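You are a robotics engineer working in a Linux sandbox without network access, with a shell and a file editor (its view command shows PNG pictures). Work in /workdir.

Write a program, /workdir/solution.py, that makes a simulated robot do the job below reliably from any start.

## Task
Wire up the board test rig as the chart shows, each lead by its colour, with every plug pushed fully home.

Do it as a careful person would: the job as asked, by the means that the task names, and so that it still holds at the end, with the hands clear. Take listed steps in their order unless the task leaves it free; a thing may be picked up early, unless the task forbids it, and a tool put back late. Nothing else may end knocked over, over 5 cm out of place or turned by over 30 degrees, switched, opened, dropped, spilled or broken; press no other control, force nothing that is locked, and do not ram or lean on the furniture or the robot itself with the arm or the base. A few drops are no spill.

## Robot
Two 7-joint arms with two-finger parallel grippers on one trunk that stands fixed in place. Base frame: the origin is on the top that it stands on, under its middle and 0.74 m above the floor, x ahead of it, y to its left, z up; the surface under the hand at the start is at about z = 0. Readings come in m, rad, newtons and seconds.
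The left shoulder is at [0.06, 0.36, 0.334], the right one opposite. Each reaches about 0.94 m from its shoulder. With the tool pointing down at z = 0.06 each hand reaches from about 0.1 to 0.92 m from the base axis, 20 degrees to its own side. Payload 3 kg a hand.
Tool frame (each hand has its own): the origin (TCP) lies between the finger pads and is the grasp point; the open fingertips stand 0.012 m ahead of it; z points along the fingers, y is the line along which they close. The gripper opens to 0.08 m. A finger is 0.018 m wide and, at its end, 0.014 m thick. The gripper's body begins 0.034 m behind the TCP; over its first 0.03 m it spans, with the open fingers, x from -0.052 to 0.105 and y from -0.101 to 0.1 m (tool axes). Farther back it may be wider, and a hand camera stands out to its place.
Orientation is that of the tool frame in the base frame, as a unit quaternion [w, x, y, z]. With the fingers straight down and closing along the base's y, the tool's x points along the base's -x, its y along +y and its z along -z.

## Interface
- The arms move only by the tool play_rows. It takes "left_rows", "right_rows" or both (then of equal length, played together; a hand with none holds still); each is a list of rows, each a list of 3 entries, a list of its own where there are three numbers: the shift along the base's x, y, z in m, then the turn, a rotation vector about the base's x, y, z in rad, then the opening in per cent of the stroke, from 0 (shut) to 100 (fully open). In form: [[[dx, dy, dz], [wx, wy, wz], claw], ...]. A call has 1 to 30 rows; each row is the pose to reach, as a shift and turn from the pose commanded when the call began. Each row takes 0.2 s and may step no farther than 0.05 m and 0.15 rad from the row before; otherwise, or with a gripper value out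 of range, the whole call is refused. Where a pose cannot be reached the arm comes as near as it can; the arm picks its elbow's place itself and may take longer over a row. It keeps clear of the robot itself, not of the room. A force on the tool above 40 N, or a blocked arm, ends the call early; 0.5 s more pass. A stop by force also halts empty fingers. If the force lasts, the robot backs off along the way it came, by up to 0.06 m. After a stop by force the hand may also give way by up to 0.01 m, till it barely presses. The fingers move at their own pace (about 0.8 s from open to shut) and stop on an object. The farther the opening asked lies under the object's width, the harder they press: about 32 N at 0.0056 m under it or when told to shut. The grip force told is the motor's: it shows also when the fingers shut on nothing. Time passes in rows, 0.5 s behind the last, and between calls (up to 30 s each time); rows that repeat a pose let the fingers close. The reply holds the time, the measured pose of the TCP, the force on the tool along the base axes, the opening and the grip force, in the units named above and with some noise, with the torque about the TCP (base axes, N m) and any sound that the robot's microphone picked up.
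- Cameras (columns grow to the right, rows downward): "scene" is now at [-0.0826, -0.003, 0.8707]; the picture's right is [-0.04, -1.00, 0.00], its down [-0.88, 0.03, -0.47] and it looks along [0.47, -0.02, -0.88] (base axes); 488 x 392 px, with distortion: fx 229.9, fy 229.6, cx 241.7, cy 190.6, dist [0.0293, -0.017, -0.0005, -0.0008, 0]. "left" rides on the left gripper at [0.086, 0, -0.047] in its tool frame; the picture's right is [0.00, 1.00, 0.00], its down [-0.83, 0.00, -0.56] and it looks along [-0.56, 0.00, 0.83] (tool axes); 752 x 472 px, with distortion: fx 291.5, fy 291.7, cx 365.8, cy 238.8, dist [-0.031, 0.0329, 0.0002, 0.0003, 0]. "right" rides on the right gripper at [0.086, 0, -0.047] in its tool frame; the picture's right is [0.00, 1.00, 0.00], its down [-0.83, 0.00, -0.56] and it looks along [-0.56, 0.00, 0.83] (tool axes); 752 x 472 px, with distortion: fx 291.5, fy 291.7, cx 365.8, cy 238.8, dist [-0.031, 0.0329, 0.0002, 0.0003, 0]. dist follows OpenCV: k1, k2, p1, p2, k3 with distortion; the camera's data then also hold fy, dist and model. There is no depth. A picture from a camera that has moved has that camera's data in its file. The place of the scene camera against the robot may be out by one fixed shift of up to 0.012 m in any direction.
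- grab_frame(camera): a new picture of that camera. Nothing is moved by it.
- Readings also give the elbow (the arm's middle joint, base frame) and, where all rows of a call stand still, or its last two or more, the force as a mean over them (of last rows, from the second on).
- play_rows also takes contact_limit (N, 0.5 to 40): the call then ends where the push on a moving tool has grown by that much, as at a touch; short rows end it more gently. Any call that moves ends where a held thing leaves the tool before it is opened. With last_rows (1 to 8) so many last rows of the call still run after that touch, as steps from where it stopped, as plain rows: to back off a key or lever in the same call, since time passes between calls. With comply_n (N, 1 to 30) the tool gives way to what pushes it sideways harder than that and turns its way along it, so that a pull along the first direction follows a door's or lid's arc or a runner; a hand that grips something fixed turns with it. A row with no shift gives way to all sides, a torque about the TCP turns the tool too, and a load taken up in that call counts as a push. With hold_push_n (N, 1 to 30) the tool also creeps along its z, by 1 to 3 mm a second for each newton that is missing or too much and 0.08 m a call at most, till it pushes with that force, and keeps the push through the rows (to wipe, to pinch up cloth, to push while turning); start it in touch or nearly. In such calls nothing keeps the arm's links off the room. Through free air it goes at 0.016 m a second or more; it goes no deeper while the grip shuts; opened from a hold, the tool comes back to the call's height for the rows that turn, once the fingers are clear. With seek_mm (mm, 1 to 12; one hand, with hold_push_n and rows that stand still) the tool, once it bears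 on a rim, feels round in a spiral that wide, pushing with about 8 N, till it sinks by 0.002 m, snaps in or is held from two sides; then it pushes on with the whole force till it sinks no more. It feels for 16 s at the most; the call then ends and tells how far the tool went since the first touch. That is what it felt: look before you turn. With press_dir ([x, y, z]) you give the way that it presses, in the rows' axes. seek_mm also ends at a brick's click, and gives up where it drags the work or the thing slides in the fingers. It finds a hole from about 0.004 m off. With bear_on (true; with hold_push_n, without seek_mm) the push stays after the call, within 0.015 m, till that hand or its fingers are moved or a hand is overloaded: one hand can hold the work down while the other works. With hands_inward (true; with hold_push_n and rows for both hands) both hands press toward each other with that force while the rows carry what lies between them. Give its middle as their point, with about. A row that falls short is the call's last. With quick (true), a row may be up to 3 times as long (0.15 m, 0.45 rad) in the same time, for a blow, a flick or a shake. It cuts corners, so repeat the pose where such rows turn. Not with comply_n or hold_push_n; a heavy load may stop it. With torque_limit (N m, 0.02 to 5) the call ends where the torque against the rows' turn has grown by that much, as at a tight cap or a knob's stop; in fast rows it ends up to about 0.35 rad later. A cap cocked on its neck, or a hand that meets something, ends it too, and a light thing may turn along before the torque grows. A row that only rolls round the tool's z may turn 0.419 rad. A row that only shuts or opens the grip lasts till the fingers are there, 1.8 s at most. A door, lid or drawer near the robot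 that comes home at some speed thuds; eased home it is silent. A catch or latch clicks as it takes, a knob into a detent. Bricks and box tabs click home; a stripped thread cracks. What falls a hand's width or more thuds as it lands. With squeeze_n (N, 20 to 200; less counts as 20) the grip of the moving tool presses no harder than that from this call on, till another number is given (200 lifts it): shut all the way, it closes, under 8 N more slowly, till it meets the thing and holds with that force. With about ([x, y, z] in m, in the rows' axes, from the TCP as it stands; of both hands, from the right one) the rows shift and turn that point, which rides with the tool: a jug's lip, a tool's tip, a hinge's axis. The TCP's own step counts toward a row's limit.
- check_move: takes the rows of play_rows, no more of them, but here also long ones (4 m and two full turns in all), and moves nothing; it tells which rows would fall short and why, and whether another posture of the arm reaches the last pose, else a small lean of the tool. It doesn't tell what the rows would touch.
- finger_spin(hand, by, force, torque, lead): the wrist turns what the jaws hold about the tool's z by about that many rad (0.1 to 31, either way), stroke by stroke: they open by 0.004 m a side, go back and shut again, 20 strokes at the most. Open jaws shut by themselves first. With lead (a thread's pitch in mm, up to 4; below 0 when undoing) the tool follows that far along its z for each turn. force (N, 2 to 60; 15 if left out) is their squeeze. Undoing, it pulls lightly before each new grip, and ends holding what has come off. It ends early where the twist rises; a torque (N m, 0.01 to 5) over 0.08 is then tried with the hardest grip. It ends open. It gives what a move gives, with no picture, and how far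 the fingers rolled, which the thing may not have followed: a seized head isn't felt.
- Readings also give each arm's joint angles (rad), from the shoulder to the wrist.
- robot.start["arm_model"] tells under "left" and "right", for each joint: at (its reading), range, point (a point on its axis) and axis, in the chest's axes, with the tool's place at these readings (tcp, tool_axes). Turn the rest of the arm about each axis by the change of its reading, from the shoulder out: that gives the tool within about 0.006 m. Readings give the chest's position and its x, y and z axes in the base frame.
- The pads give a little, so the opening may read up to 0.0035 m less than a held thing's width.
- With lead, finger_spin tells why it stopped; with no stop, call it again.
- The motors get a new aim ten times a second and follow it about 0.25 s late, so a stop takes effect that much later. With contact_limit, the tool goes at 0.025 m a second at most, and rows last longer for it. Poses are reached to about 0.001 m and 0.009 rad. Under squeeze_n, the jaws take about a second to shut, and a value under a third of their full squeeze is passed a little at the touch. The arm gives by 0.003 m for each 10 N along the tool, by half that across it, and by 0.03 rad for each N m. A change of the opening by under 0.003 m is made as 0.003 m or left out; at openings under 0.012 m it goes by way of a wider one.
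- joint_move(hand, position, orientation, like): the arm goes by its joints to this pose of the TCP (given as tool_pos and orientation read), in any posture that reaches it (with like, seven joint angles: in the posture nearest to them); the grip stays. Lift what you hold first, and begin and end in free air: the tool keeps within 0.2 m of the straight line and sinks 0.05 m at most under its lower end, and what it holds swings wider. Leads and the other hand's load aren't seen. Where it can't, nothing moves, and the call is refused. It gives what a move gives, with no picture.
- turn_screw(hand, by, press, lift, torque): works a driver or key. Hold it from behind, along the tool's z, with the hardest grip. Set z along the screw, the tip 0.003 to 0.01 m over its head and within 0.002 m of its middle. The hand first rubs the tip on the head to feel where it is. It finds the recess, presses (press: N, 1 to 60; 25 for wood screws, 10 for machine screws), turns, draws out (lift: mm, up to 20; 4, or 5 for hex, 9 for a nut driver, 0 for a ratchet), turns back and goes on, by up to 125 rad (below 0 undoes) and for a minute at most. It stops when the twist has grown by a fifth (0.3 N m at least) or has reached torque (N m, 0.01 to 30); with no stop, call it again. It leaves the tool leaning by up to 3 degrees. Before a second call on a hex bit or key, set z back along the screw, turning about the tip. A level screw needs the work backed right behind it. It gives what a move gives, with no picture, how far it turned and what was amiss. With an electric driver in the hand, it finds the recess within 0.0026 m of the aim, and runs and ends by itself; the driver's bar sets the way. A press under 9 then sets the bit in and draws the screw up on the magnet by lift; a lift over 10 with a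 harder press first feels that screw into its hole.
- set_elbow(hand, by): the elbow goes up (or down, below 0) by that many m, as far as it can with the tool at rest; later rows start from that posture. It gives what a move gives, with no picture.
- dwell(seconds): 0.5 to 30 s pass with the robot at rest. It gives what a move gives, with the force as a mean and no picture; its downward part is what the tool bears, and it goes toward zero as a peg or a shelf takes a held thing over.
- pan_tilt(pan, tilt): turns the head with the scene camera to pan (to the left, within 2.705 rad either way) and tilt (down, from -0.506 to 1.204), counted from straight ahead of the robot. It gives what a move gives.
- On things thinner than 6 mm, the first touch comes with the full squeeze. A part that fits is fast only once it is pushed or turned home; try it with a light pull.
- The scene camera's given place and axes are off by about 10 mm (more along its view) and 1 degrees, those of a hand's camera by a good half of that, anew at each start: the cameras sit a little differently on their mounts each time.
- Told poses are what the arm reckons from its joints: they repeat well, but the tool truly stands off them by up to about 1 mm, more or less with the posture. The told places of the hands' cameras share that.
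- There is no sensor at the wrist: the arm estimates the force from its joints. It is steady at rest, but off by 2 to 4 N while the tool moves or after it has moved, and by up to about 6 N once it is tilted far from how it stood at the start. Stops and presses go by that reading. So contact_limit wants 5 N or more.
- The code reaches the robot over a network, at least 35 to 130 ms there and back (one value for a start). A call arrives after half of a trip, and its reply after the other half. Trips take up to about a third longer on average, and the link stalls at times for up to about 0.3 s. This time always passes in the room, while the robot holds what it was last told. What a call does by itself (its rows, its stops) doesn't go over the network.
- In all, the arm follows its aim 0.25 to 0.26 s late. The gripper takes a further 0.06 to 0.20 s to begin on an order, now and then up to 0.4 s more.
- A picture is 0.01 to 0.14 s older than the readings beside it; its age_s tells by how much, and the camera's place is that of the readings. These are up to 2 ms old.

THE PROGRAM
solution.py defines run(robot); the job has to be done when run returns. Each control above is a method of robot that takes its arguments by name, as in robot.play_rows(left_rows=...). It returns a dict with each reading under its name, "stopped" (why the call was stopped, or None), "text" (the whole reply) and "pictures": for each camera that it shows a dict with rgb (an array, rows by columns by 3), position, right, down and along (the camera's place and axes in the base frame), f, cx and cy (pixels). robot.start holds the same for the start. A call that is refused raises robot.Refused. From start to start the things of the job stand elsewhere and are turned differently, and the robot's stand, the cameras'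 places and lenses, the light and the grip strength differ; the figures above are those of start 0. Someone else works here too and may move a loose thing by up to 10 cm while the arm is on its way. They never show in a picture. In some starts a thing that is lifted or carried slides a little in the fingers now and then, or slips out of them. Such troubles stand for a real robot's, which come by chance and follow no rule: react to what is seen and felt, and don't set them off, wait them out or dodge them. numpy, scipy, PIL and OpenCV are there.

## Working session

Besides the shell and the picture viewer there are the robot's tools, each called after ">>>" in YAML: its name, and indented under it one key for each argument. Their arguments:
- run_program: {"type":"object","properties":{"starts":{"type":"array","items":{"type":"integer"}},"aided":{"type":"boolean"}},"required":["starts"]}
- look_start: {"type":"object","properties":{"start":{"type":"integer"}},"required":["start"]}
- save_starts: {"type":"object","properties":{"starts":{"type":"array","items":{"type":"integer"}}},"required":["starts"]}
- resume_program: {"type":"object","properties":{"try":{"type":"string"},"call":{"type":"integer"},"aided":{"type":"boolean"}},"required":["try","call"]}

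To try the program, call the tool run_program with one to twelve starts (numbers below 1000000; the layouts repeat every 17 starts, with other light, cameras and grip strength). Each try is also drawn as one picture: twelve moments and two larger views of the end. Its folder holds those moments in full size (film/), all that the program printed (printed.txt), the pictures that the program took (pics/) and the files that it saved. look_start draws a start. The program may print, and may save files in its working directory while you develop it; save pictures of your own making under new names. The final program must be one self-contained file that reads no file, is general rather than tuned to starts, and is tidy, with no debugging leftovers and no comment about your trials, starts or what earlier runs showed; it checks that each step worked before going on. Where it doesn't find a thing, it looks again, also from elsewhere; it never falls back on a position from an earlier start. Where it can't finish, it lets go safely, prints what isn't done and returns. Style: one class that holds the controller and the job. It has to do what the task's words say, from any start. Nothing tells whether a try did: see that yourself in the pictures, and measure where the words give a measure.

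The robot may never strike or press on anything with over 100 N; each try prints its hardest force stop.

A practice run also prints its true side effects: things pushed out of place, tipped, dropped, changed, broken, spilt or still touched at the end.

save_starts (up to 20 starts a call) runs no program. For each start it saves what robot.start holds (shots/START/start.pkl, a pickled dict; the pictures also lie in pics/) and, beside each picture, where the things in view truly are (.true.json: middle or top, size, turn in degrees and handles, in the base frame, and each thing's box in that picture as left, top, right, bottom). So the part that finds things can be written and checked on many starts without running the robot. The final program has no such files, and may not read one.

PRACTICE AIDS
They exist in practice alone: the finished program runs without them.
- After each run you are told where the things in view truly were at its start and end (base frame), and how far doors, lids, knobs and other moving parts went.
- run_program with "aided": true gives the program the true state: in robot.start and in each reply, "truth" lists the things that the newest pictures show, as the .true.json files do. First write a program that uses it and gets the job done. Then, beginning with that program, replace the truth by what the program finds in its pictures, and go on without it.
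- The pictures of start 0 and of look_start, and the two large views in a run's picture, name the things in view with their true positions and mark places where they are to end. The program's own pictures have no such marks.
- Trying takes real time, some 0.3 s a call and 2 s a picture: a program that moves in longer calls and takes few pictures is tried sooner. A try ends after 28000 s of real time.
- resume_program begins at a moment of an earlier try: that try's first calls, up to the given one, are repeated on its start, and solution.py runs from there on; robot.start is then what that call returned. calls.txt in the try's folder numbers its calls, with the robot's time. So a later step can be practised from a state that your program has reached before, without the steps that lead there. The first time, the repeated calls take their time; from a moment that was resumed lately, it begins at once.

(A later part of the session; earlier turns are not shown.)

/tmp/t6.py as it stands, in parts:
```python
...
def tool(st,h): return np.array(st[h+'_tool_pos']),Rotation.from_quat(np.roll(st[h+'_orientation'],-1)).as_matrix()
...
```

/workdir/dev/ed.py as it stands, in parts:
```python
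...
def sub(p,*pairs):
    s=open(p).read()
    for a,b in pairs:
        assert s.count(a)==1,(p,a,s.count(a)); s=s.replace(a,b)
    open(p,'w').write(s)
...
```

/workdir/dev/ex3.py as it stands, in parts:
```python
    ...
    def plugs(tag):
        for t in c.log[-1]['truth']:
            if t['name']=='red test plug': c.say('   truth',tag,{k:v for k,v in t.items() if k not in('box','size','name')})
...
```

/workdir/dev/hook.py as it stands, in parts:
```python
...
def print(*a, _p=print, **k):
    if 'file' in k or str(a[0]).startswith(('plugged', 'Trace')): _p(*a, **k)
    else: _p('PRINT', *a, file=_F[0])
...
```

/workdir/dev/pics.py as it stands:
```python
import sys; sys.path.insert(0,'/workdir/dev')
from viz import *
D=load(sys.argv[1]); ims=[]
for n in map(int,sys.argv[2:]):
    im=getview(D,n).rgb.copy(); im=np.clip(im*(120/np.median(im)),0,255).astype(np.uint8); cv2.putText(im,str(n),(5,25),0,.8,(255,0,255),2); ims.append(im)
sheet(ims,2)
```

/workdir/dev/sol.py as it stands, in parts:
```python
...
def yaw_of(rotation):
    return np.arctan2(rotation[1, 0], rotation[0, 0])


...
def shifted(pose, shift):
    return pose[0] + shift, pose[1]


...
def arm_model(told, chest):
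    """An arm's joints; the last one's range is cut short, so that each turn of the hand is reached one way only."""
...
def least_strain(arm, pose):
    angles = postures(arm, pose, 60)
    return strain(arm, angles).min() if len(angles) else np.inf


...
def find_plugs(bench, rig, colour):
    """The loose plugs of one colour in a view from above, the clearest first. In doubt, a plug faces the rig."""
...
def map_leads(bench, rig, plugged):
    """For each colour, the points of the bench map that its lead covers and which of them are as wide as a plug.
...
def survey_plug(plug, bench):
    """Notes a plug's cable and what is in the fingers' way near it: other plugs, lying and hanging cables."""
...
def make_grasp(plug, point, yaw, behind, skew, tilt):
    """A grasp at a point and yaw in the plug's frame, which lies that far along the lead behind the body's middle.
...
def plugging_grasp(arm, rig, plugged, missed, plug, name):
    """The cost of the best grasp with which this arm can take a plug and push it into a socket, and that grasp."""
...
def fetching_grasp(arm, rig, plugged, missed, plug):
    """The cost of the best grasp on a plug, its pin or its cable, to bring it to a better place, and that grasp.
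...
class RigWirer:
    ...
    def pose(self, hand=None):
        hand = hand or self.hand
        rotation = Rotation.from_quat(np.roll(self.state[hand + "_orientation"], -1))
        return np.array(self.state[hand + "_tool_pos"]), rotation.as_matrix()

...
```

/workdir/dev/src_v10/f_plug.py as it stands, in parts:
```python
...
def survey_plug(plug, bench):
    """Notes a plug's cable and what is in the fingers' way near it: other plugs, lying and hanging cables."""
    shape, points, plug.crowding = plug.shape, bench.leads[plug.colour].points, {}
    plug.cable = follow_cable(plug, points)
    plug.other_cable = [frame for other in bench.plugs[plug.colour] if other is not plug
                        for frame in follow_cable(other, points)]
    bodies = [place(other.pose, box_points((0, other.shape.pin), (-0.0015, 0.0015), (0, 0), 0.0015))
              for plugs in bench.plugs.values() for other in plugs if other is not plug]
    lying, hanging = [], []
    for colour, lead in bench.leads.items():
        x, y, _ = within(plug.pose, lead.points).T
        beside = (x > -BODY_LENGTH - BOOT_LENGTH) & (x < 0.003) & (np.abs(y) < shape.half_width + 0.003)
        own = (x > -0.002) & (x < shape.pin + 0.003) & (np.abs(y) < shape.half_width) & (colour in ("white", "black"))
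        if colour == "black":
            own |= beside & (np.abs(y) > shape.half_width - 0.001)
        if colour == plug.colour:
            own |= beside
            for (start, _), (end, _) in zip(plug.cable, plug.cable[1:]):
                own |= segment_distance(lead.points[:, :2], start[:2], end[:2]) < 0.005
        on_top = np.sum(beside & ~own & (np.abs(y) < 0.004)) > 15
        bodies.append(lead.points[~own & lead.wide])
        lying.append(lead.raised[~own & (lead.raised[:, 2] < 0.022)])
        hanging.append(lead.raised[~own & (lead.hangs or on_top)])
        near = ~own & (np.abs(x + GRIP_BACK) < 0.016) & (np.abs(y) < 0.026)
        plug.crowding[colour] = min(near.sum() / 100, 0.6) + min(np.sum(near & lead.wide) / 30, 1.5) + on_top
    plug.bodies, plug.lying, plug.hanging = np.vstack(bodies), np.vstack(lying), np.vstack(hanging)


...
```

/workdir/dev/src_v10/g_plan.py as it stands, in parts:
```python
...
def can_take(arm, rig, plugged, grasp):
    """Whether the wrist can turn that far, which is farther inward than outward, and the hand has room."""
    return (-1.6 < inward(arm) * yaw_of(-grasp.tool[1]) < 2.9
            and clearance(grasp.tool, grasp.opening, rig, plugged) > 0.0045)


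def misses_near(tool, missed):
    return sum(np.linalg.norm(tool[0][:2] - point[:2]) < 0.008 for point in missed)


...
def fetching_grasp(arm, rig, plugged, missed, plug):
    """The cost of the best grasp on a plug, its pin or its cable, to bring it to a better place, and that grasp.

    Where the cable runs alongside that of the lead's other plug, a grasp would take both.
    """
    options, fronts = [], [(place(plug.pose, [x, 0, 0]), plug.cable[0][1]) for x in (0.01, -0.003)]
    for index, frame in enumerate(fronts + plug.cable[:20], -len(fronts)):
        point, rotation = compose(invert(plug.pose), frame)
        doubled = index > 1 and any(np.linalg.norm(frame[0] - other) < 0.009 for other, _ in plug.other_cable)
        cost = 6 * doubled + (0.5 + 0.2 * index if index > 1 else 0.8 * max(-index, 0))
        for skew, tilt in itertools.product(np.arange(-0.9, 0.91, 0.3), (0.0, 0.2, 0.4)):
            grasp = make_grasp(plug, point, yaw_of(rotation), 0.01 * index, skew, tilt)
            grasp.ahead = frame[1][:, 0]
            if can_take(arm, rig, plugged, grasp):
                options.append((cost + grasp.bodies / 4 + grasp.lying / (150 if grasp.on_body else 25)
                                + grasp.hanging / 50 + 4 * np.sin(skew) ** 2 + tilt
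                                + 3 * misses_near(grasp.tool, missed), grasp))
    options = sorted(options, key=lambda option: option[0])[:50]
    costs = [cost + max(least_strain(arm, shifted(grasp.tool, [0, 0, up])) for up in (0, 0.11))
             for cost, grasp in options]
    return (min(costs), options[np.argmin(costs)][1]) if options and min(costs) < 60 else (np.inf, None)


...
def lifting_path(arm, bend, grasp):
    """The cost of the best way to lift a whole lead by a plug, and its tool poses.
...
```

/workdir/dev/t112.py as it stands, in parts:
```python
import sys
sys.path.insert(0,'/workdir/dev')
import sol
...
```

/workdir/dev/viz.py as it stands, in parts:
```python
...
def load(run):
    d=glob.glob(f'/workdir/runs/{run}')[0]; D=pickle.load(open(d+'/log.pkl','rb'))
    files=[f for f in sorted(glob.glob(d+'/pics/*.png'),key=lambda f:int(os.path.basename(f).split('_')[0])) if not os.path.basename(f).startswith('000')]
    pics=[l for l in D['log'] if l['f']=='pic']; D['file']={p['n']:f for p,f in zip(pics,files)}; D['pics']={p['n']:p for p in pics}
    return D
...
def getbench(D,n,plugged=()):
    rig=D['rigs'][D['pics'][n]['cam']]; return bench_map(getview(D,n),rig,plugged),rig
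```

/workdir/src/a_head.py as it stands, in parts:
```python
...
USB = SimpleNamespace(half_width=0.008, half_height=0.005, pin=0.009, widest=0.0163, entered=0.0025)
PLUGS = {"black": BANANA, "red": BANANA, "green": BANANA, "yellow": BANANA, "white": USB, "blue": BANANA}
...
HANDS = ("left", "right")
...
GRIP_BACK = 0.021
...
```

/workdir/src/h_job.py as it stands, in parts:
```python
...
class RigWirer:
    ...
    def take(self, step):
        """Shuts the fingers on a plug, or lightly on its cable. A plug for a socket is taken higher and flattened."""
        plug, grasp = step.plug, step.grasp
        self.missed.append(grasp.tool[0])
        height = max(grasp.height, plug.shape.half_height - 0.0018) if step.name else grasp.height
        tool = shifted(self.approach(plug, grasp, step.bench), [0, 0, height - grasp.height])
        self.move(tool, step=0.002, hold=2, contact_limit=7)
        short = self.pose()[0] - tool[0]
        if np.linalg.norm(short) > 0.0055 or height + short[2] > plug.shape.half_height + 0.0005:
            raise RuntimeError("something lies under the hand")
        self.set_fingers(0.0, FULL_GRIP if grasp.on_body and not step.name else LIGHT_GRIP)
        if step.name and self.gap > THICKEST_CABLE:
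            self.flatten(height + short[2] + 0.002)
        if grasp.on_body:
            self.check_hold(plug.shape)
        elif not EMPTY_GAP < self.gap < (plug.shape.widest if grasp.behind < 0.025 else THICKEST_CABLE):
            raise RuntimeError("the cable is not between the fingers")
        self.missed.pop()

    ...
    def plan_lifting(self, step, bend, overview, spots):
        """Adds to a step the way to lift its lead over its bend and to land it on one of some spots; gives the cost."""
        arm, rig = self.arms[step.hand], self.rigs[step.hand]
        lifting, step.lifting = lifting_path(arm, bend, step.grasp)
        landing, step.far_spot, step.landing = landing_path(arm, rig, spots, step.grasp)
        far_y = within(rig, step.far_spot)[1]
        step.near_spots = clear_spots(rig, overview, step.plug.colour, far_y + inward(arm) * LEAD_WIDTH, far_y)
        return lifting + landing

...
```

View /workdir/runs/039_start117/film.png

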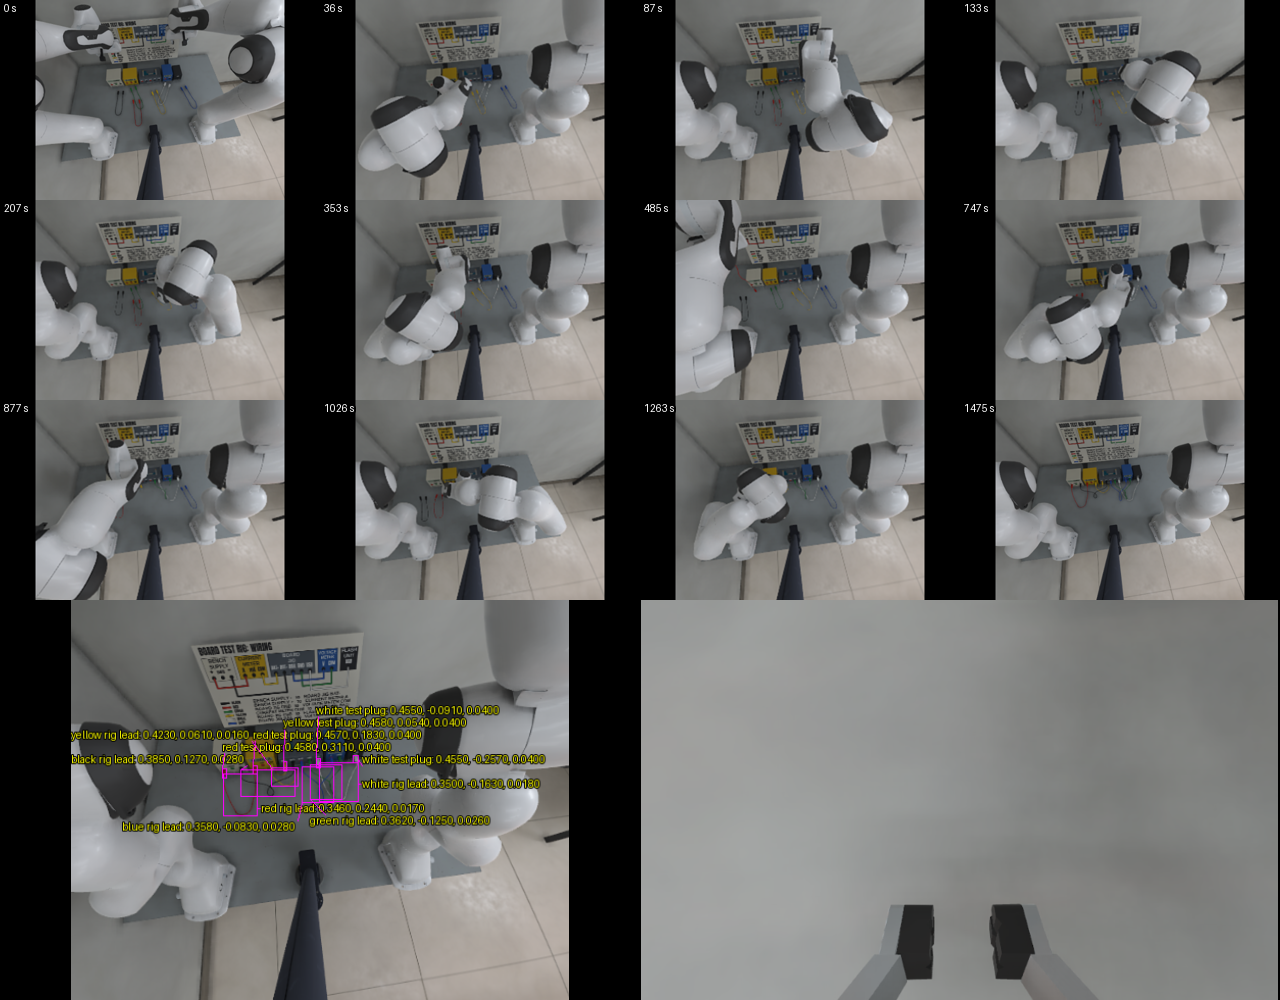

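```bash
cd /workdir; cat > dev/t114.py <<'EOF'
from viz import *
CHART = {"black": ["supply -", "jig BAT-"], "red": ["supply +", "current meter A"], "green": ["jig GND", "voltage meter COM"], "yellow": ["current meter COM", "jig BAT+"], "white": ["jig USB", "flash unit USB"], "blue": ["jig RAIL", "voltage meter V"]}
S=pickle.load(open('/workdir/shots/9/start.pkl','rb'))
arms={h:arm_model(S['arm_model'][h],np.array(S['chest position'])) for h in HANDS}
def f(c,g): return 'none' if g is None else '%.1f at %s yaw %.1f b%d l%d h%d'%(c,g.point[:2]*1000,g.yaw,g.bodies,g.lying,g.hanging)
D=load('039_start111'); col='black'; pl=('red','white','green','yellow')
plugged={n:c for c in pl for n in CHART[c]}; plugged['supply -']='black'
if __name__=='__main__':
  for n in map(int,sys.argv[1:]):
    bench,rig=getbench(D,n,plugged); bench.leads=map_leads(bench,rig,plugged)
    bench.plugs={c:find_plugs(bench,rig,c)[:1] if c==col else [] for c in PLUGS}
    for p in bench.plugs[col]:
        survey_plug(p,bench)
        g=make_grasp(p,np.array([-GRIP_BACK,0,0]),0,0.007,-np.clip(yaw_of(p.pose[1]),-.4,.4),0.3)
        print(n,p.middle*1000,round(np.degrees(yaw_of(p.pose[1]))),'bodies',g.bodies)
        for h in HANDS: print('   ',h,'plug',f(*plugging_grasp(arms[h],rig,plugged,[],p,'jig BAT-')),'| fetch',f(*fetching_grasp(arms[h],rig,plugged,[],p)))
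EOF
cd dev; python3 t114.py 571 581 807 1013 1036 1057 1104 1229; cd ..; python3 dev/pics.py 039_start111 1057 1229 1480 1785
```

```text
571 [389.2 423.1   5.8] 79 bodies 0
    left plug none | fetch 5.7 at [10.  0.] yaw -0.9 b0 l0 h0
    right plug none | fetch 11.8 at [-173.1   54.3] yaw -1.0 b0 l0 h0
581 [385.  418.7   5.6] 86 bodies 0
    left plug none | fetch 6.7 at [-139.2   42.2] yaw -0.8 b0 l0 h11
    right plug none | fetch 12.1 at [-156.6   66.4] yaw -1.1 b0 l0 h0
807 [405.8 252.1   4.8] -124 bodies 19
    left plug none | fetch none
    right plug none | fetch none
1013 [315.5 287.    8. ] -96 bodies 0
    left plug none | fetch 8.4 at [-3. -0.] yaw -0.3 b0 l0 h0
    right plug none | fetch 13.1 at [10. -0.] yaw 0.6 b0 l0 h22
1036 [324.8 305.    6.3] -91 bodies 22
    left plug none | fetch 10.4 at [-3.  0.] yaw -0.6 b0 l0 h0
    right plug none | fetch 14.4 at [10.  0.] yaw 0.6 b0 l0 h18
1057 [323.4 275.1   6.5] -69 bodies 9
    left plug none | fetch 5.7 at [10.  0.] yaw 0.3 b0 l0 h0
    right plug none | fetch 7.1 at [10.  0.] yaw 0.3 b0 l0 h0
1104 [346.5 259.2   6.6] -40 bodies 23
    left plug none | fetch 5.6 at [10.  0.] yaw 0.0 b0 l1 h5
    right plug none | fetch 5.6 at [10.  0.] yaw 0.3 b0 l0 h6
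1229 [329.8 265.8   5.5] -55 bodies 23
    left plug none | fetch 4.6 at [10.  0.] yaw 0.3 b0 l2 h11
    right plug none | fetch 5.7 at [10.  0.] yaw 0.3 b0 l2 h11
```

View /tmp/m.png

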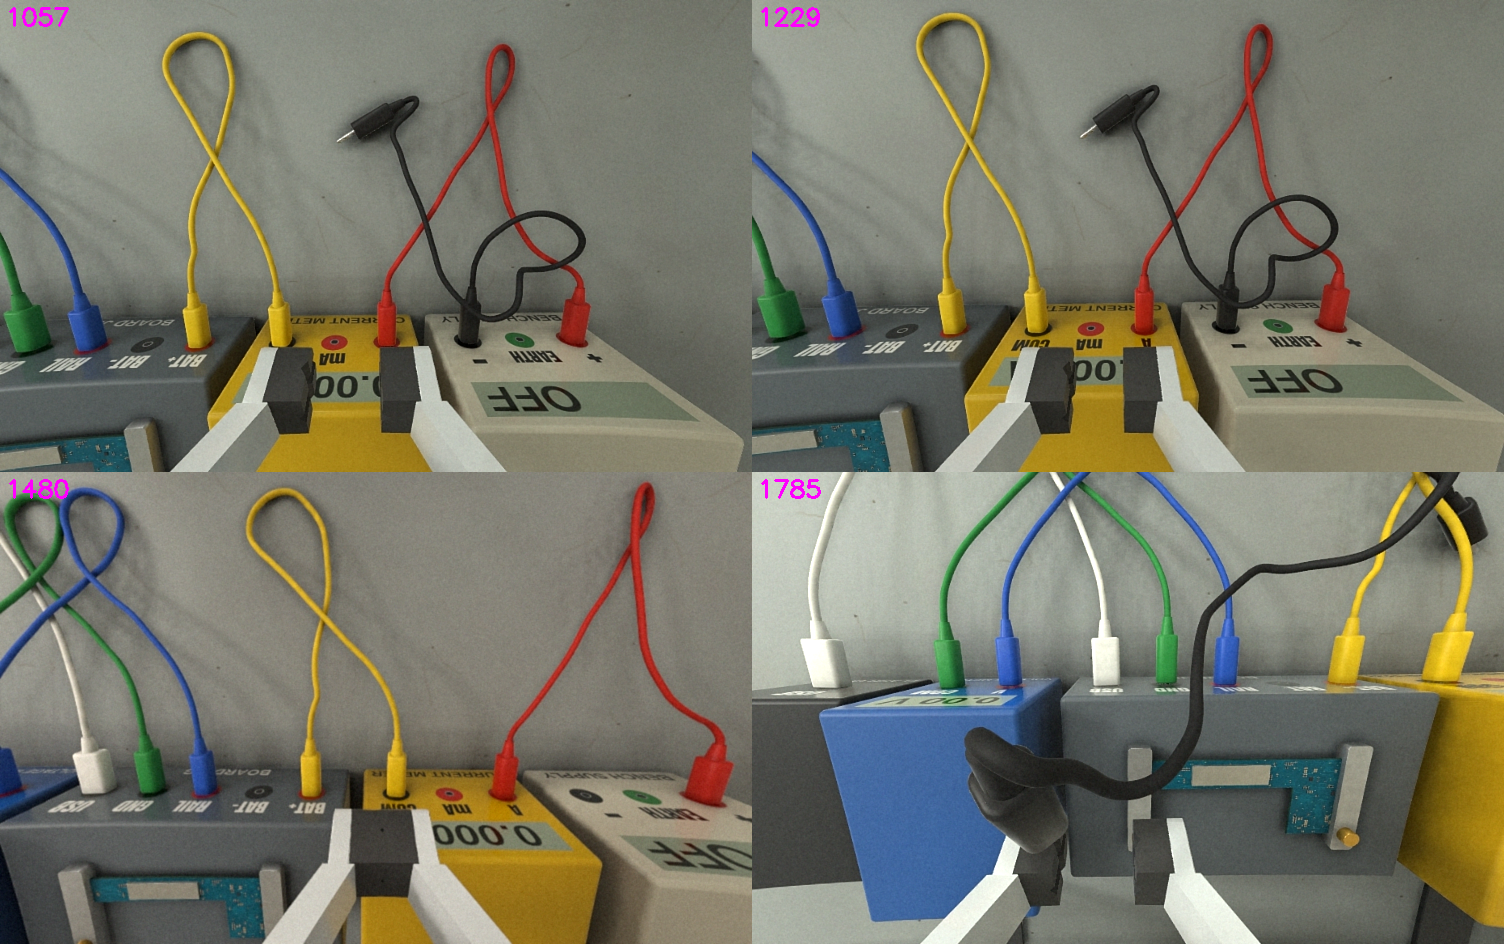

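```bash
cd /workdir; sed -n 262,292p runs/039_start117/notes.txt | sed 's/  */ /g' | cut -c1-150 | tail -18; cat src/c_kin.py
```

```text
> lay_out (FETCH l <red [301.5 94.7 6.4] yaw 6 c1.90> >220 <at [-14. 0.] yaw 0.0 tilt 0.40 b0 l79 h0> land [389.4 270.1 0. ] cost 2.5)
 #176 play_ l t378 [-0.4 -8.4 10.7] -> [301.7 86.4 105.9] F [0.7 0.8 2.1] g10.7 q [ 1.5 0.3 -0.4 2.5 2.4 -0.4 -1.3] 
 #177 REFUSED joint_move it found no way there; nothing moved [302.2 86.5 106. ] [ 2.7 0.7 -1.3 2.8 1.4 0.3 0.1]
 #178 play_ l t379 [ -0.2 -16.7 21.4] -> [301.2 69.1 128. ] F [0.3 1.7 0.4] g10.7 q [ 1.1 0.2 -0. 2.4 2.7 -0.4 -2. ] 
 #179 REFUSED joint_move it found no way there; nothing moved [301.5 69.7 127.3] [ 2.7 0.8 -1.5 2.8 1.3 0.6 -0.2]
 #180 play_ l t381 [ -0.5 -16.3 20.7] -> [301. 53.5 148.2] F [-1.8 1.8 0.5] g10.7 q [ 0.8 0.3 0.2 2.2 2.9 -0.6 -2.5] 
 #181 REFUSED joint_move it found no way there; nothing moved [300.7 52.8 148.7] [ 2.7 0.9 -1.6 2.7 1.2 0.9 -0.4]
 #182 joint l t382 -> [300.9 53.5 148. ] F [-1.9 1.3 0.2] g10.7 q [ 0.7 0.3 0.3 2.2 2.8 -0.6 -2.4] 
 #183 play_ l t383 [ -0.9 -17.5 22. ] -> [301.2 53. 148.4] F [-1.6 1.7 0. ] g10.7 q [ 0.7 0.3 0.3 2.2 2.9 -0.6 -2.5] 
 #184 REFUSED joint_move it found no way there; nothing moved [300. 36. 170.] [ 2.7 0.9 -1.7 2.6 1.1 1.1 -0.6]
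 #185 joint l t384 -> [301.1 52.7 148.6] F [-1.6 1.8 0. ] g10.7 q [ 0.7 0.3 0.3 2.2 2.9 -0.6 -2.5] 
!! lay_out RuntimeError("the way is out of the arm's reach")
!! carry_out RuntimeError("the way is out of the arm's reach")
PRINT Trouble: the way is out of the arm's reach
> let_go ()
> lay_down (FETCH l <red [301.5 94.7 6.4] yaw 6 c1.90> >220 <at [-14. 0.] yaw 0.0 tilt 0.40 b0 l79 h0> land [389.4 270.1 0. ] cost 2.5)
= laying_pose (0.659, [379.4 59.7 17. ] e[180. 22.9 180. ])
 #186 play_ l t386 [ 31.3 2.8 -21.4] -> [332.1 55.8 126.6] F [-1.8 1.6 0.8] g10.7 q [ 0.9 0.3 0.1 2.3 2.7 -0.5 -2.1] 

# ---------------------------------------------------------------- the arms

def arm_model(told, chest):
    """An arm's joints; the last one's range is cut short, so that each turn of the hand is reached one way only."""
    axes, ranges = np.array(told["axis"]), np.array(told["range"])
    ranges[6] = np.clip(ranges[6], -3.0, 3.0)
    return SimpleNamespace(
        at=np.array(told["at"]), range=ranges, point=np.array(told["point"]) + chest,
        axis=axes / np.linalg.norm(axes, axis=1, keepdims=True),
        tool=(np.array(told["tcp"]) + chest, np.array(told["tool_axes"]).T))


def turns(axis, angles):
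    return turn(np.outer(angles, axis))


def forward(arm, angles):
    """For each row of joint angles: the tool's position and rotation, and the joints' points and axes."""
    rotation, shift = np.tile(np.eye(3), (len(angles), 1, 1)), np.zeros((len(angles), 3))
    points, axes = [], []
    for point, axis, angle in zip(arm.point, arm.axis, (angles - arm.at).T):
        points.append(rotation @ point + shift)
        axes.append(rotation @ axis)
        rotation = rotation @ turns(axis, angle)
        shift = points[-1] - rotation @ point
    return rotation @ arm.tool[0] + shift, rotation @ arm.tool[1], np.stack(points, 1), np.stack(axes, 1)


def angle_about(axis, start, end):
    start, end = (v - np.outer(v @ axis, axis) for v in (np.atleast_2d(start), np.atleast_2d(end)))
    return np.arctan2(np.cross(start, end) @ axis, np.sum(start * end, 1))


def two_turns(a, b, start, end, branch):
    """The angles about a and about b that carry start to end, b turning first; NaN where there are none."""
    cosine, normal = a @ b, np.cross(a, b)
    along_a = (cosine * (start @ b) - end @ a) / (cosine ** 2 - 1)
    along_b = (cosine * (end @ a) - start @ b) / (cosine ** 2 - 1)
    rest = np.sum(start * start, -1) - along_a ** 2 - along_b ** 2 - 2 * along_a * along_b * cosine
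    rest = branch * np.sqrt(np.where(rest >= 0, rest, np.nan) / (normal @ normal))
    between = np.outer(along_a, a) + np.outer(along_b, b) + np.outer(rest, normal)
    return angle_about(a, between, end), angle_about(b, start, between)


def postures(arm, pose, count):
    """Joint angles that reach a pose: every solution for count settings of the last joint."""
    axis, point = arm.axis, arm.point
    whole = compose(pose, invert(arm.tool))
    last = np.linspace(*arm.range[6], count) - arm.at[6]
    wrist_turn = whole[1] @ turns(axis[6], -last)
    shoulder = np.einsum("nji,j->ni", wrist_turn, point[0] - place(whole, point[6])) + point[6] - point[4]
    forearm, upper_arm = point[4] - point[3], point[0] - point[3]
    cosine = ((forearm @ forearm + upper_arm @ upper_arm - np.sum(shoulder ** 2, 1))
              / (2 * np.linalg.norm(forearm) * np.linalg.norm(upper_arm)))
    straight = angle_about(axis[3], forearm, upper_arm)[0]
    elbow = straight - np.arccos(np.clip(cosine, -1, 1)) * np.sign(straight)
    elbow_turn = turns(axis[3], elbow)
    bent = np.einsum("nji,j->ni", elbow_turn, upper_arm) - forearm
    solutions = []
    for wrist_branch, shoulder_branch in itertools.product((1, -1), repeat=2):
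        fifth, sixth = two_turns(axis[4], axis[5], shoulder, bent, wrist_branch)
        real = np.isfinite(fifth) & (np.abs(cosine) < 1)
        fifth, sixth = np.nan_to_num([fifth, sixth])
        upper = wrist_turn @ (elbow_turn @ turns(axis[4], fifth) @ turns(axis[5], sixth)).swapaxes(1, 2)
        first, second = np.nan_to_num(two_turns(axis[0], axis[1], axis[2], upper @ axis[2], shoulder_branch))
        roll = (turns(axis[0], first) @ turns(axis[1], second)).swapaxes(1, 2) @ upper
        third = angle_about(axis[2], axis[3], roll @ axis[3])
        solutions.append(np.c_[first, second, third, elbow, fifth, sixth, last][real] + arm.at)
    middle = arm.range.mean(1)
    angles = (np.vstack(solutions) - middle + np.pi) % (2 * np.pi) - np.pi + middle
    return angles[(margins(arm, angles) > 0).all(1)]


def margins(arm, angles):
    """How far the joints are from their limits. A forearm that is turned over meets the upper arm sooner."""
    room = np.minimum(angles - arm.range[:, 0], arm.range[:, 1] - angles)
    room[:, 3] -= np.interp(np.abs(angles[:, 4]), (2.1, 2.4, 2.65), (0.0, 0.135, 0.19))
    return room


def inward(arm):
    """1 or -1: the direction along y in which the other arm stands."""
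    return -np.sign(arm.point[0, 1])


def strain(arm, angles):
    """How awkward postures are: near joint limits, a singularity, the mast or the other arm, or elbow out or low."""
    def over(amount):
        return np.maximum(amount, 0) ** 2

    tool, rotation, points, axes = forward(arm, angles)
    corners = tool[:, None] + HAND_CORNERS @ rotation.swapaxes(1, 2)
    margin = margins(arm, angles)
    jacobian = np.concatenate([np.cross(axes, tool[:, None] - points), 0.3 * axes], 2)
    shoulder, elbow, wrist = arm.point[0], points[:, 3], points[:, 5]
    outward = -inward(arm) * elbow[:, 1]
    other = np.array([shoulder, shoulder + [0.03, 0, 0.33], PARK * [1, -inward(arm), 1] + [-0.15, 0, 0.1]]) * [1, -1, 1]
    return ((20 * over(0.4 - margin) + 200 * over(0.15 - margin) + 2000 * over(0.05 - margin)).sum(1)
            + 300 * over(0.1 - np.linalg.svd(jacobian, compute_uv=False)[:, -1])
            + 3000 * over(outward - 0.35) + 100 * over(0.45 - elbow[:, 2]) + 2000 * over(0.03 - outward)
            + 3000 * over(0.19 - segment_distance(elbow, *MAST))
            + sum(1500 * over(0.3 - segment_distance(wrist, *link)) for link in zip(other, other[1:]))
            + sum(5000 * over(0.18 - segment_distance(corners, base * [1, 1, 0], base)).sum(1)
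                  for base in (shoulder, other[0]))
            + 5000 * over(0.11 - segment_distance(corners, *MAST)).sum(1)
            + 600 * over(inward(arm) * tool[:, 1] - 0.17)
            + 1000 * over(0.3 - outward) * (tool[:, 2] > PARK[2] - 0.01)
            + 3 * over(np.abs(angles[:, 0] - 1.6) - 0.4) + 100 * over(-angles[:, 1])
            + 0.5 * np.maximum(-angles[:, 4], 0) + 30 * over(-1.3 - angles[:, 4]))


def least_strain(arm, pose):
    angles = postures(arm, pose, 60)
    return strain(arm, angles).min() if len(angles) else np.inf


def easier_posture(arm, pose, angles):
    """The easiest posture that the arm can take from its present one without the tool straying from its pose."""
    options = np.vstack([postures(arm, pose, 240), angles])
    astray = np.max([np.linalg.norm(forward(arm, angles + share * (options - angles))[0] - pose[0], axis=1)
                     for share in (0.3, 0.6)], axis=0)
    return options[np.argmin(strain(arm, options) + np.sum((options - angles) ** 2, 1) + 1000 * (astray > 0.025))]


def poses_between(start, goal):
    shift, swing = goal[0] - start[0], turn_between(start[1], goal[1])
    count = int(max(2, np.linalg.norm(shift) / 0.04, np.linalg.norm(swing) / 0.15)) + 1
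    return [(start[0] + shift * k / count, turn(swing * k / count) @ start[1]) for k in range(count + 1)]


def ways_out(arm, angles, position):
    """Easy poses in the open with their joint angles, first those that a cramped arm reaches best.

    On its way there, the hand should neither sink nor swing out toward the chart.
    """
    options = []
    for x, z in itertools.product((0.42, 0.5), (0.3, 0.4)):
        pose = np.array([x, 0.7 * position[1], z]), fingers_down()
        for like in postures(arm, pose, 20):
            way = angles + np.linspace(0.2, 1, 6)[:, None] * (like - angles)
            costs, (xs, _, zs) = strain(arm, way), forward(arm, way)[0].T
            astray = 200 * max(position[2] - zs.min(), 0) + 10000 * max(xs.max() - 0.51, 0)
            options.append((costs.mean() + costs[-1] + astray, pose, like))
    return [option[1:] for option in sorted(options, key=lambda option: option[0])]


def plan_path(arm, angles, corners, onward, tolerance, gentle):
    """Poses with joint angles that lead along straight lines through corners in easy postures, or None.

    The last posture is one from which the arm can go on smoothly through the poses onward.
    On a gentle path the poses are close together and the posture changes little.
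    """
    poses, ends = corners[:1], []
    for start, goal in itertools.pairwise([*corners, *onward]):
        poses += poses_between(start, goal)[1:]
        ends.append(len(poses) - 1)
    last = ends[len(corners) - 2]
    choices, links, totals = [angles[None]], [], np.zeros(1)
    for k in range(1, len(poses)):
        options = postures(arm, poses[k], 240)
        if len(options):
            change = np.sum((options[:, None] - choices[-1]) ** 2, 2)
            sums = totals + (0.5 * change + 0.3 * change ** 2) * (20 if gentle or k > last else 1)
            totals = sums.min(1) + strain(arm, options) * (2 if k >= last and k in ends else 0.3)
            choices.append(options)
            links.append(sums.argmin(1))
        elif k <= last:
            return None
    index, path = totals.argmin(), [angles] * len(choices)
    for k in range(len(choices) - 1, 0, -1):
        path[k], index = choices[k][index], links[k - 1][index]

    def keeps_to_line(i, j):
        shares = np.linspace(0, 1, 9)[:, None]
        positions, rotations, _, _ = forward(arm, path[i] + shares * (path[j] - path[i]))
        wanted = turn(shares * turn_between(poses[i][1], poses[j][1])) @ poses[i][1]
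        astray = Rotation.from_matrix(rotations @ wanted.swapaxes(1, 2)).magnitude().max()
        return max(segment_distance(positions, poses[i][0], poses[j][0]).max(), astray / 10) < tolerance

    stops = [0]
    for end in ends[:len(corners) - 1]:
        while stops[-1] < end:
            i = stops[-1]
            farthest = min(end, i + 2) if gentle else end
            stops.append(next((j for j in range(farthest, i + 1, -1) if keeps_to_line(i, j)), i + 1))
    return [(poses[k], path[k]) for k in stops[1:]]
```

```bash
cd /workdir; python3 - <<'EOF'
import glob,re,collections
R=collections.defaultdict(list)
for f in sum([glob.glob(f'runs/{p}_*/notes.txt') for p in ('029','030','035','039')],[]):
    t=open(f).read(); s=int(f.split('start')[1].split('/')[0])
    cr=re.findall(r'^= crossings (.*)',t,re.M)[:4]
    pairs=sorted({'/'.join(sorted(x[:3] for x in p)) for c in cr for p in eval(c)})
    acts=' '.join(a[:3]+('' if b=='None' else ('^' if c=='True' else '>')) for a,b,c in re.findall(r'^= next_action \((\w+), (\S+), (\w+)\)',t,re.M))
    R[s%17].append((s,t.count('> carry_out'),t.count('PRINT'),pairs,acts[:90]))
for k in sorted(R):
    print(k,R[k][0][3])
    for r in sorted(R[k]): print('     ',r[0],r[1],r[2],r[4])
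EOF
```

```text
0 ['gre/yel']
      68 17 0 bla> red blu> whi yel^ gre yel bla blu
1 ['whi/yel']
      69 16 1 bla> red yel^ whi gre yel bla blu
      86 15 0 whi bla> red yel^ gre yel bla blu
2 ['bla/red']
      70 14 1 red yel whi gre bla blu
3 ['gre/yel']
      54 18 1 bla> red yel^ blu> whi gre yel bla blu
      88 17 0 bla> red yel^ blu> whi gre yel bla blu
      105 18 0 bla> red yel^ blu> whi gre yel bla blu
4 []
      38 21 0 bla> red yel^ blu> blu> blu> whi gre yel bla blu
      72 17 0 bla> red yel^ blu> blu> blu> whi gre yel bla blu
      106 17 0 bla> red yel^ blu> whi gre yel bla blu
5 []
      73 18 1 whi gre bla> red yel bla blu
6 ['bla/red', 'whi/yel']
      74 20 3 bla> blu> red yel^ whi gre yel bla blu
      91 27 1 bla> blu> red yel^ gre yel whi bla blu whi
      108 20 0 bla> blu> red yel^ whi gre^ gre^ gre yel bla blu
7 ['gre/red', 'whi/yel']
      75 18 9 blu> whi bla> red^ yel^ gre red yel bla blu
      92 50 38 blu> whi bla> red^ red yel^ gre yel^ yel gre bla blu gre gre
      109 19 0 blu> whi bla> red^ gre^ red yel^ gre yel bla blu
8 []
      76 16 0 bla> whi gre red yel bla blu
      93 16 0 bla> whi gre red yel bla blu
9 ['bla/red', 'whi/yel']
      26 17 0 bla> blu> whi gre red yel^ yel bla blu
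      94 22 1 bla> blu> whi gre red yel^ yel^ yel^ yel bla blu
      111 62 41 bla> blu> whi gre red yel^ yel bla blu
10 []
      27 13 0 whi gre^ bla red yel gre blu
      112 14 1 whi gre^ bla red yel gre blu
11 ['whi/yel']
      28 15 0 whi bla> red yel^ gre yel bla blu
      96 16 1 whi bla> red yel^ yel^ gre yel bla blu
      113 16 1 whi bla> red yel^ yel^ gre yel bla blu
12 ['blu/whi', 'gre/yel']
      80 16 2 bla> red gre^ bla yel blu^ whi blu gre
      97 16 0 bla> red gre^ bla yel blu^ whi blu gre
      114 16 0 bla> red gre^ bla yel blu^ whi blu gre
13 []
      30 17 3 whi bla> bla> bla> red yel^ gre yel bla blu
      98 16 0 whi bla> red yel^ gre^ gre yel bla blu
      115 14 0 whi gre bla> red yel bla blu
14 ['bla/gre', 'gre/red', 'red/yel']
      65 22 3 blu> whi red^ gre^ yel gre blu red> bla red
      82 19 0 blu> whi red^ gre^ yel gre bla red blu
      99 23 8 blu> whi red^ gre^ bla red yel gre^ gre blu
      116 16 2 blu> whi red^ yel gre^ gre bla red blu
15 ['gre/red', 'whi/yel']
      32 19 4 whi bla> red^ yel^ gre red yel bla blu
      83 18 2 whi bla> red^ red^ yel^ gre red yel bla blu
      100 19 2 whi bla> red^ red^ yel^ gre yel red bla blu
      117 18 2 whi bla> red^ red^ yel^ gre yel red bla blu
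16 []
      84 17 0 bla> red yel^ blu> whi gre yel bla blu
      101 27 3 bla> red yel^ blu> whi gre yel bla blu yel
      118 19 2 bla> red yel^ blu> whi gre yel bla blu
```

```bash
cd /workdir; python3 - <<'EOF'
import sys
sys.path.insert(0,'/workdir/dev')
from ed import *
sub('g_plan.py',
('''    return sum(np.linalg.norm(tool[0][:2] - point[:2]) < 0.008 for point in missed)''',
 '''    return sum(np.linalg.norm(tool[0][:2] - grasp.tool[0][:2]) < 0.008 for grasp in missed)'''),
('''    Where the cable runs alongside that of the lead's other plug, a grasp would take both.
    """''','''    Where the cable runs alongside that of the lead's other plug, a grasp would take both. Fingers that are
    far askew push the plug off by its body before they reach its pin.
    """'''),
('''        for skew, tilt in itertools.product(np.arange(-0.9, 0.91, 0.3), (0.0, 0.2, 0.4)):
''','''        cost += 2 * (index > 1) * sum(miss.behind > 0.015 for miss in missed)
        widest = 0.6 if index < -1 else 0.9
        for skew, tilt in itertools.product(np.arange(-widest, widest + 0.01, 0.3), (0.0, 0.2, 0.4)):
'''))
sub('h_job.py',('self.missed.append(grasp.tool[0])','self.missed.append(grasp)'),
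('''        lifting, step.lifting = lifting_path(arm, bend, step.grasp)
''','''        lifting, step.lifting = lifting_path(arm, bend, step.grasp)
        step.grasp.onward = [shifted(step.grasp.tool, [0, 0, 0.08]), step.lifting[0]]
'''))
sub('f_plug.py',('''        bodies.append(lead.points[~own & lead.wide])
''','''        if colour != plug.colour or not lead.hangs:
            bodies.append(lead.points[~own & lead.wide])
'''))
EOF
sh dev/mk.sh; cd dev; python3 t114.py 571 581 807 1013 1036 1057 1104 1229; cat > t115.py <<'EOF'
from t114 import *
for n in (571,581):
    bench,rig=getbench(D,n,plugged); bench.leads=map_leads(bench,rig,plugged)
    bench.plugs={c:find_plugs(bench,rig,c)[:1] if c==col else [] for c in PLUGS}
    p=bench.plugs[col][0]; survey_plug(p,bench); arm=arms['left']
    for x in (0.01,-0.003,-0.014):
        for skew in (-0.9,-0.6,-0.3,0):
            r=[]
            for tilt in (0,.2,.4):
                g=make_grasp(p,np.array([x,0,0]),0,-0.02 if x>0 else -0.01,skew,tilt)
                r.append('%s %.1f'%(can_take(arm,rig,plugged,g),max(least_strain(arm, shifted(g.tool, [0, 0, up])) for up in (0, 0.11))))
            print(n,x,skew,'h',g.hanging,'l',g.lying,r)
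EOF
python3 t115.py | head -12
```

```text
571 [389.2 423.1   5.8] 79 bodies 0
    left plug none | fetch 6.7 at [-153.6   31.6] yaw -0.7 b0 l0 h0
    right plug none | fetch 11.8 at [-173.1   54.3] yaw -1.0 b0 l0 h0
581 [385.  418.7   5.6] 86 bodies 0
    left plug none | fetch 6.7 at [-139.2   42.2] yaw -0.8 b0 l0 h11
    right plug none | fetch 12.1 at [-156.6   66.4] yaw -1.1 b0 l0 h0
807 [405.8 252.1   4.8] -124 bodies 0
    left plug none | fetch none
    right plug none | fetch none
1013 [315.5 287.    8. ] -96 bodies 0
    left plug none | fetch 8.4 at [-3. -0.] yaw -0.3 b0 l0 h0
    right plug none | fetch 13.1 at [10. -0.] yaw 0.6 b0 l0 h22
1036 [324.8 305.    6.3] -91 bodies 0
    left plug none | fetch 9.6 at [-24.   0.] yaw -0.3 b0 l105 h121
    right plug none | fetch 14.4 at [10.  0.] yaw 0.6 b0 l0 h18
1057 [323.4 275.1   6.5] -69 bodies 0
    left plug none | fetch 5.7 at [10.  0.] yaw 0.3 b0 l0 h0
    right plug none | fetch 7.1 at [10.  0.] yaw 0.3 b0 l0 h0
1104 [346.5 259.2   6.6] -40 bodies 0
    left plug 8.5 at [-21.   0.] yaw 0.6 b0 l69 h79 | fetch 4.8 at [-3.  0.] yaw 0.0 b0 l44 h94
    right plug none | fetch 5.6 at [10.  0.] yaw 0.3 b0 l0 h6
1229 [329.8 265.8   5.5] -55 bodies 0
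    left plug none | fetch 4.6 at [10.  0.] yaw 0.3 b0 l2 h11
    right plug none | fetch 5.7 at [10.  0.] yaw 0.3 b0 l2 h11
571 0.01 -0.9 h 0 l 0 ['False 0.5', 'True 1.4', 'False 1.4']
571 0.01 -0.6 h 0 l 0 ['False 0.4', 'False 1.1', 'False 1.6']
571 0.01 -0.3 h 0 l 0 ['False 0.6', 'False 0.9', 'False 1.6']
571 0.01 0 h 0 l 0 ['False 0.4', 'False 0.7', 'False 1.0']
571 -0.003 -0.9 h 146 l 0 ['False 0.5', 'False 1.9', 'False 1.5']
571 -0.003 -0.6 h 74 l 0 ['False 0.8', 'False 1.5', 'False 1.7']
571 -0.003 -0.3 h 19 l 0 ['False 0.5', 'False 1.1', 'False 1.8']
571 -0.003 0 h 0 l 0 ['False 0.5', 'False 0.9', 'False 1.0']
571 -0.014 -0.9 h 144 l 0 ['False 0.6', 'False 1.8', 'False 1.6']
571 -0.014 -0.6 h 152 l 0 ['False 0.6', 'False 1.4', 'False 1.8']
571 -0.014 -0.3 h 94 l 0 ['False 0.6', 'False 1.1', 'False 1.6']
571 -0.014 0 h 60 l 0 ['False 0.7', 'False 0.9', 'False 1.1']
```

```bash
cd /workdir; for f in runs/0{29,30,35,39}_*/notes.txt; do python3 - $f <<'EOF'
import re,sys
f=sys.argv[1]; L=open(f).read().split('\n'); n=0; k=0; last=''
for l in L:
    m=re.match(r'   #(\d+)',l)
    if m: n=int(m[1])
    if l.startswith('= locate'): last=l[9:120]
    m=re.match(r'> carry_out \((FETCH.*) land None cost (\S+)\)',l)
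    if (m and float(m[2])>2.0) or 'no hand can' in l or 'no loose' in l:
        k+=1
        if k<4: print(f[5:18],n,(m[1]+' '+m[2]) if m else l[22:50]+' '+last)
EOF
done | sed 's/  */ /g' | cut -c1-160
```

```text
029_start32/n 485 has to wait: a plug lies whe <yellow [395.5 47.2 6.5] yaw -177 c1.39>
030_start69/n 76 FETCH l <black [350.2 261.2 5.8] yaw -36 c1.84> >367 <at [-43.2 -4. ] yaw 0.1 tilt 0.20 b0 l0 h0> 2.6
030_start72/n 81 FETCH l <black [370.7 291. 5.4] yaw -28 c1.73> >444 <at [-24. 0.] yaw 0.6 tilt 0.00 b0 l14 h0> 2.1
030_start73/n 136 FETCH r <green [422.9 100.3 5.8] yaw 39 c1.92> >107 <at [-83.8 4.1] yaw -0.1 tilt 0.00 b0 l93 h0> 2.1
030_start75/n 578 has to wait: a plug lies whe <yellow [463.1 -22. 7.6] yaw -57 c1.33>
030_start75/n 787 'no loose plug was found') <blue [ 401.5 -303.2 6.9] yaw -46 c1.92>
030_start75/n 787 has to wait: no loose plug w <blue [ 401.5 -303.2 6.9] yaw -46 c1.92>
030_start76/n 466 FETCH r <blue [ 424.1 -397.1 6.4] yaw -47 c1.92> >-404 <at [-83.8 -1.5] yaw 0.6 tilt 0.00 b0 l0 h124> 3.8
035_start86/n 140 FETCH l <black [351.6 261. 6.3] yaw -37 c1.81> >367 <at [-43. -4.4] yaw 0.2 tilt 0.20 b0 l0 h0> 2.5
035_start92/n 577 green lead: a plug lies whe <green [461.8 -53.8 7.2] yaw -6 c1.46> <yellow [400.4 89.4 5.3] yaw 68 c1.92> <yellow [466. -21.1 6.3] 
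035_start92/n 847 FETCH l <green [469.7 -52.5 6.7] yaw -6 c1.16> >-52 <at [-62.9 -1.4] yaw 0.1 tilt 0.40 b0 l0 h40> 3.8
035_start92/n 894 FETCH l <green [469.1 -50.5 6.3] yaw 2 c1.13> >-50 <at [-62.6 7.6] yaw 0.1 tilt 0.40 b0 l0 h27> 4.5
035_start93/n 461 FETCH r <blue [ 424.2 -397.1 6.2] yaw -47 c1.93> >-404 <at [-83.8 -1.4] yaw 0.6 tilt 0.00 b0 l0 h128> 3.9
035_start94/n 598 FETCH l <black [402. 452.9 6.2] yaw 43 c1.23> >453 <at [-53.9 -1.8] yaw -0.3 tilt 0.00 b0 l95 h0> 4.2
035_start99/n 519 FETCH l <yellow [ 264.8 -254. 7.9] yaw -79 c1.76> >-247 <at [-73.6 -2.7] yaw -0.0 tilt 0.20 b0 l32 h86> 5.6
035_start99/n 622 FETCH l <yellow [ 305.9 -214.4 7.8] yaw 56 c1.68> >-242 <at [16.2 19. ] yaw 2.5 tilt 0.00 b0 l104 h14> 2.1
035_start99/n 775 FETCH l <green [ 343.6 -169.7 6.5] yaw 83 c1.69> >-247 <at [-62.5 6.3] yaw -0.8 tilt 0.00 b0 l11 h121> 5.0
039_start111/ 502 FETCH l <black [398.1 461.9 5.7] yaw 48 c1.34> >462 <at [-83.5 -6.5] yaw 0.2 tilt 0.00 b0 l29 h3> 2.5
039_start111/ 571 FETCH l <black [389.2 423.1 5.8] yaw 79 c1.91> >437 <at [10. 0.] yaw -0.9 tilt 0.20 b0 l0 h0> 2.4
039_start111/ 581 FETCH l <black [385. 418.7 5.6] yaw 86 c1.85> >440 <at [-139.2 42.2] yaw -0.8 tilt 0.40 b0 l0 h11> 9.9
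039_start117/ 401 yellow lead: a plug lies wh <red [374.2 283.4 4.6] yaw -16 c1.91> <red [381. 235.6 5.3] yaw -4 c1.89> <yellow [444.5 70.8 6.3] yaw 
```

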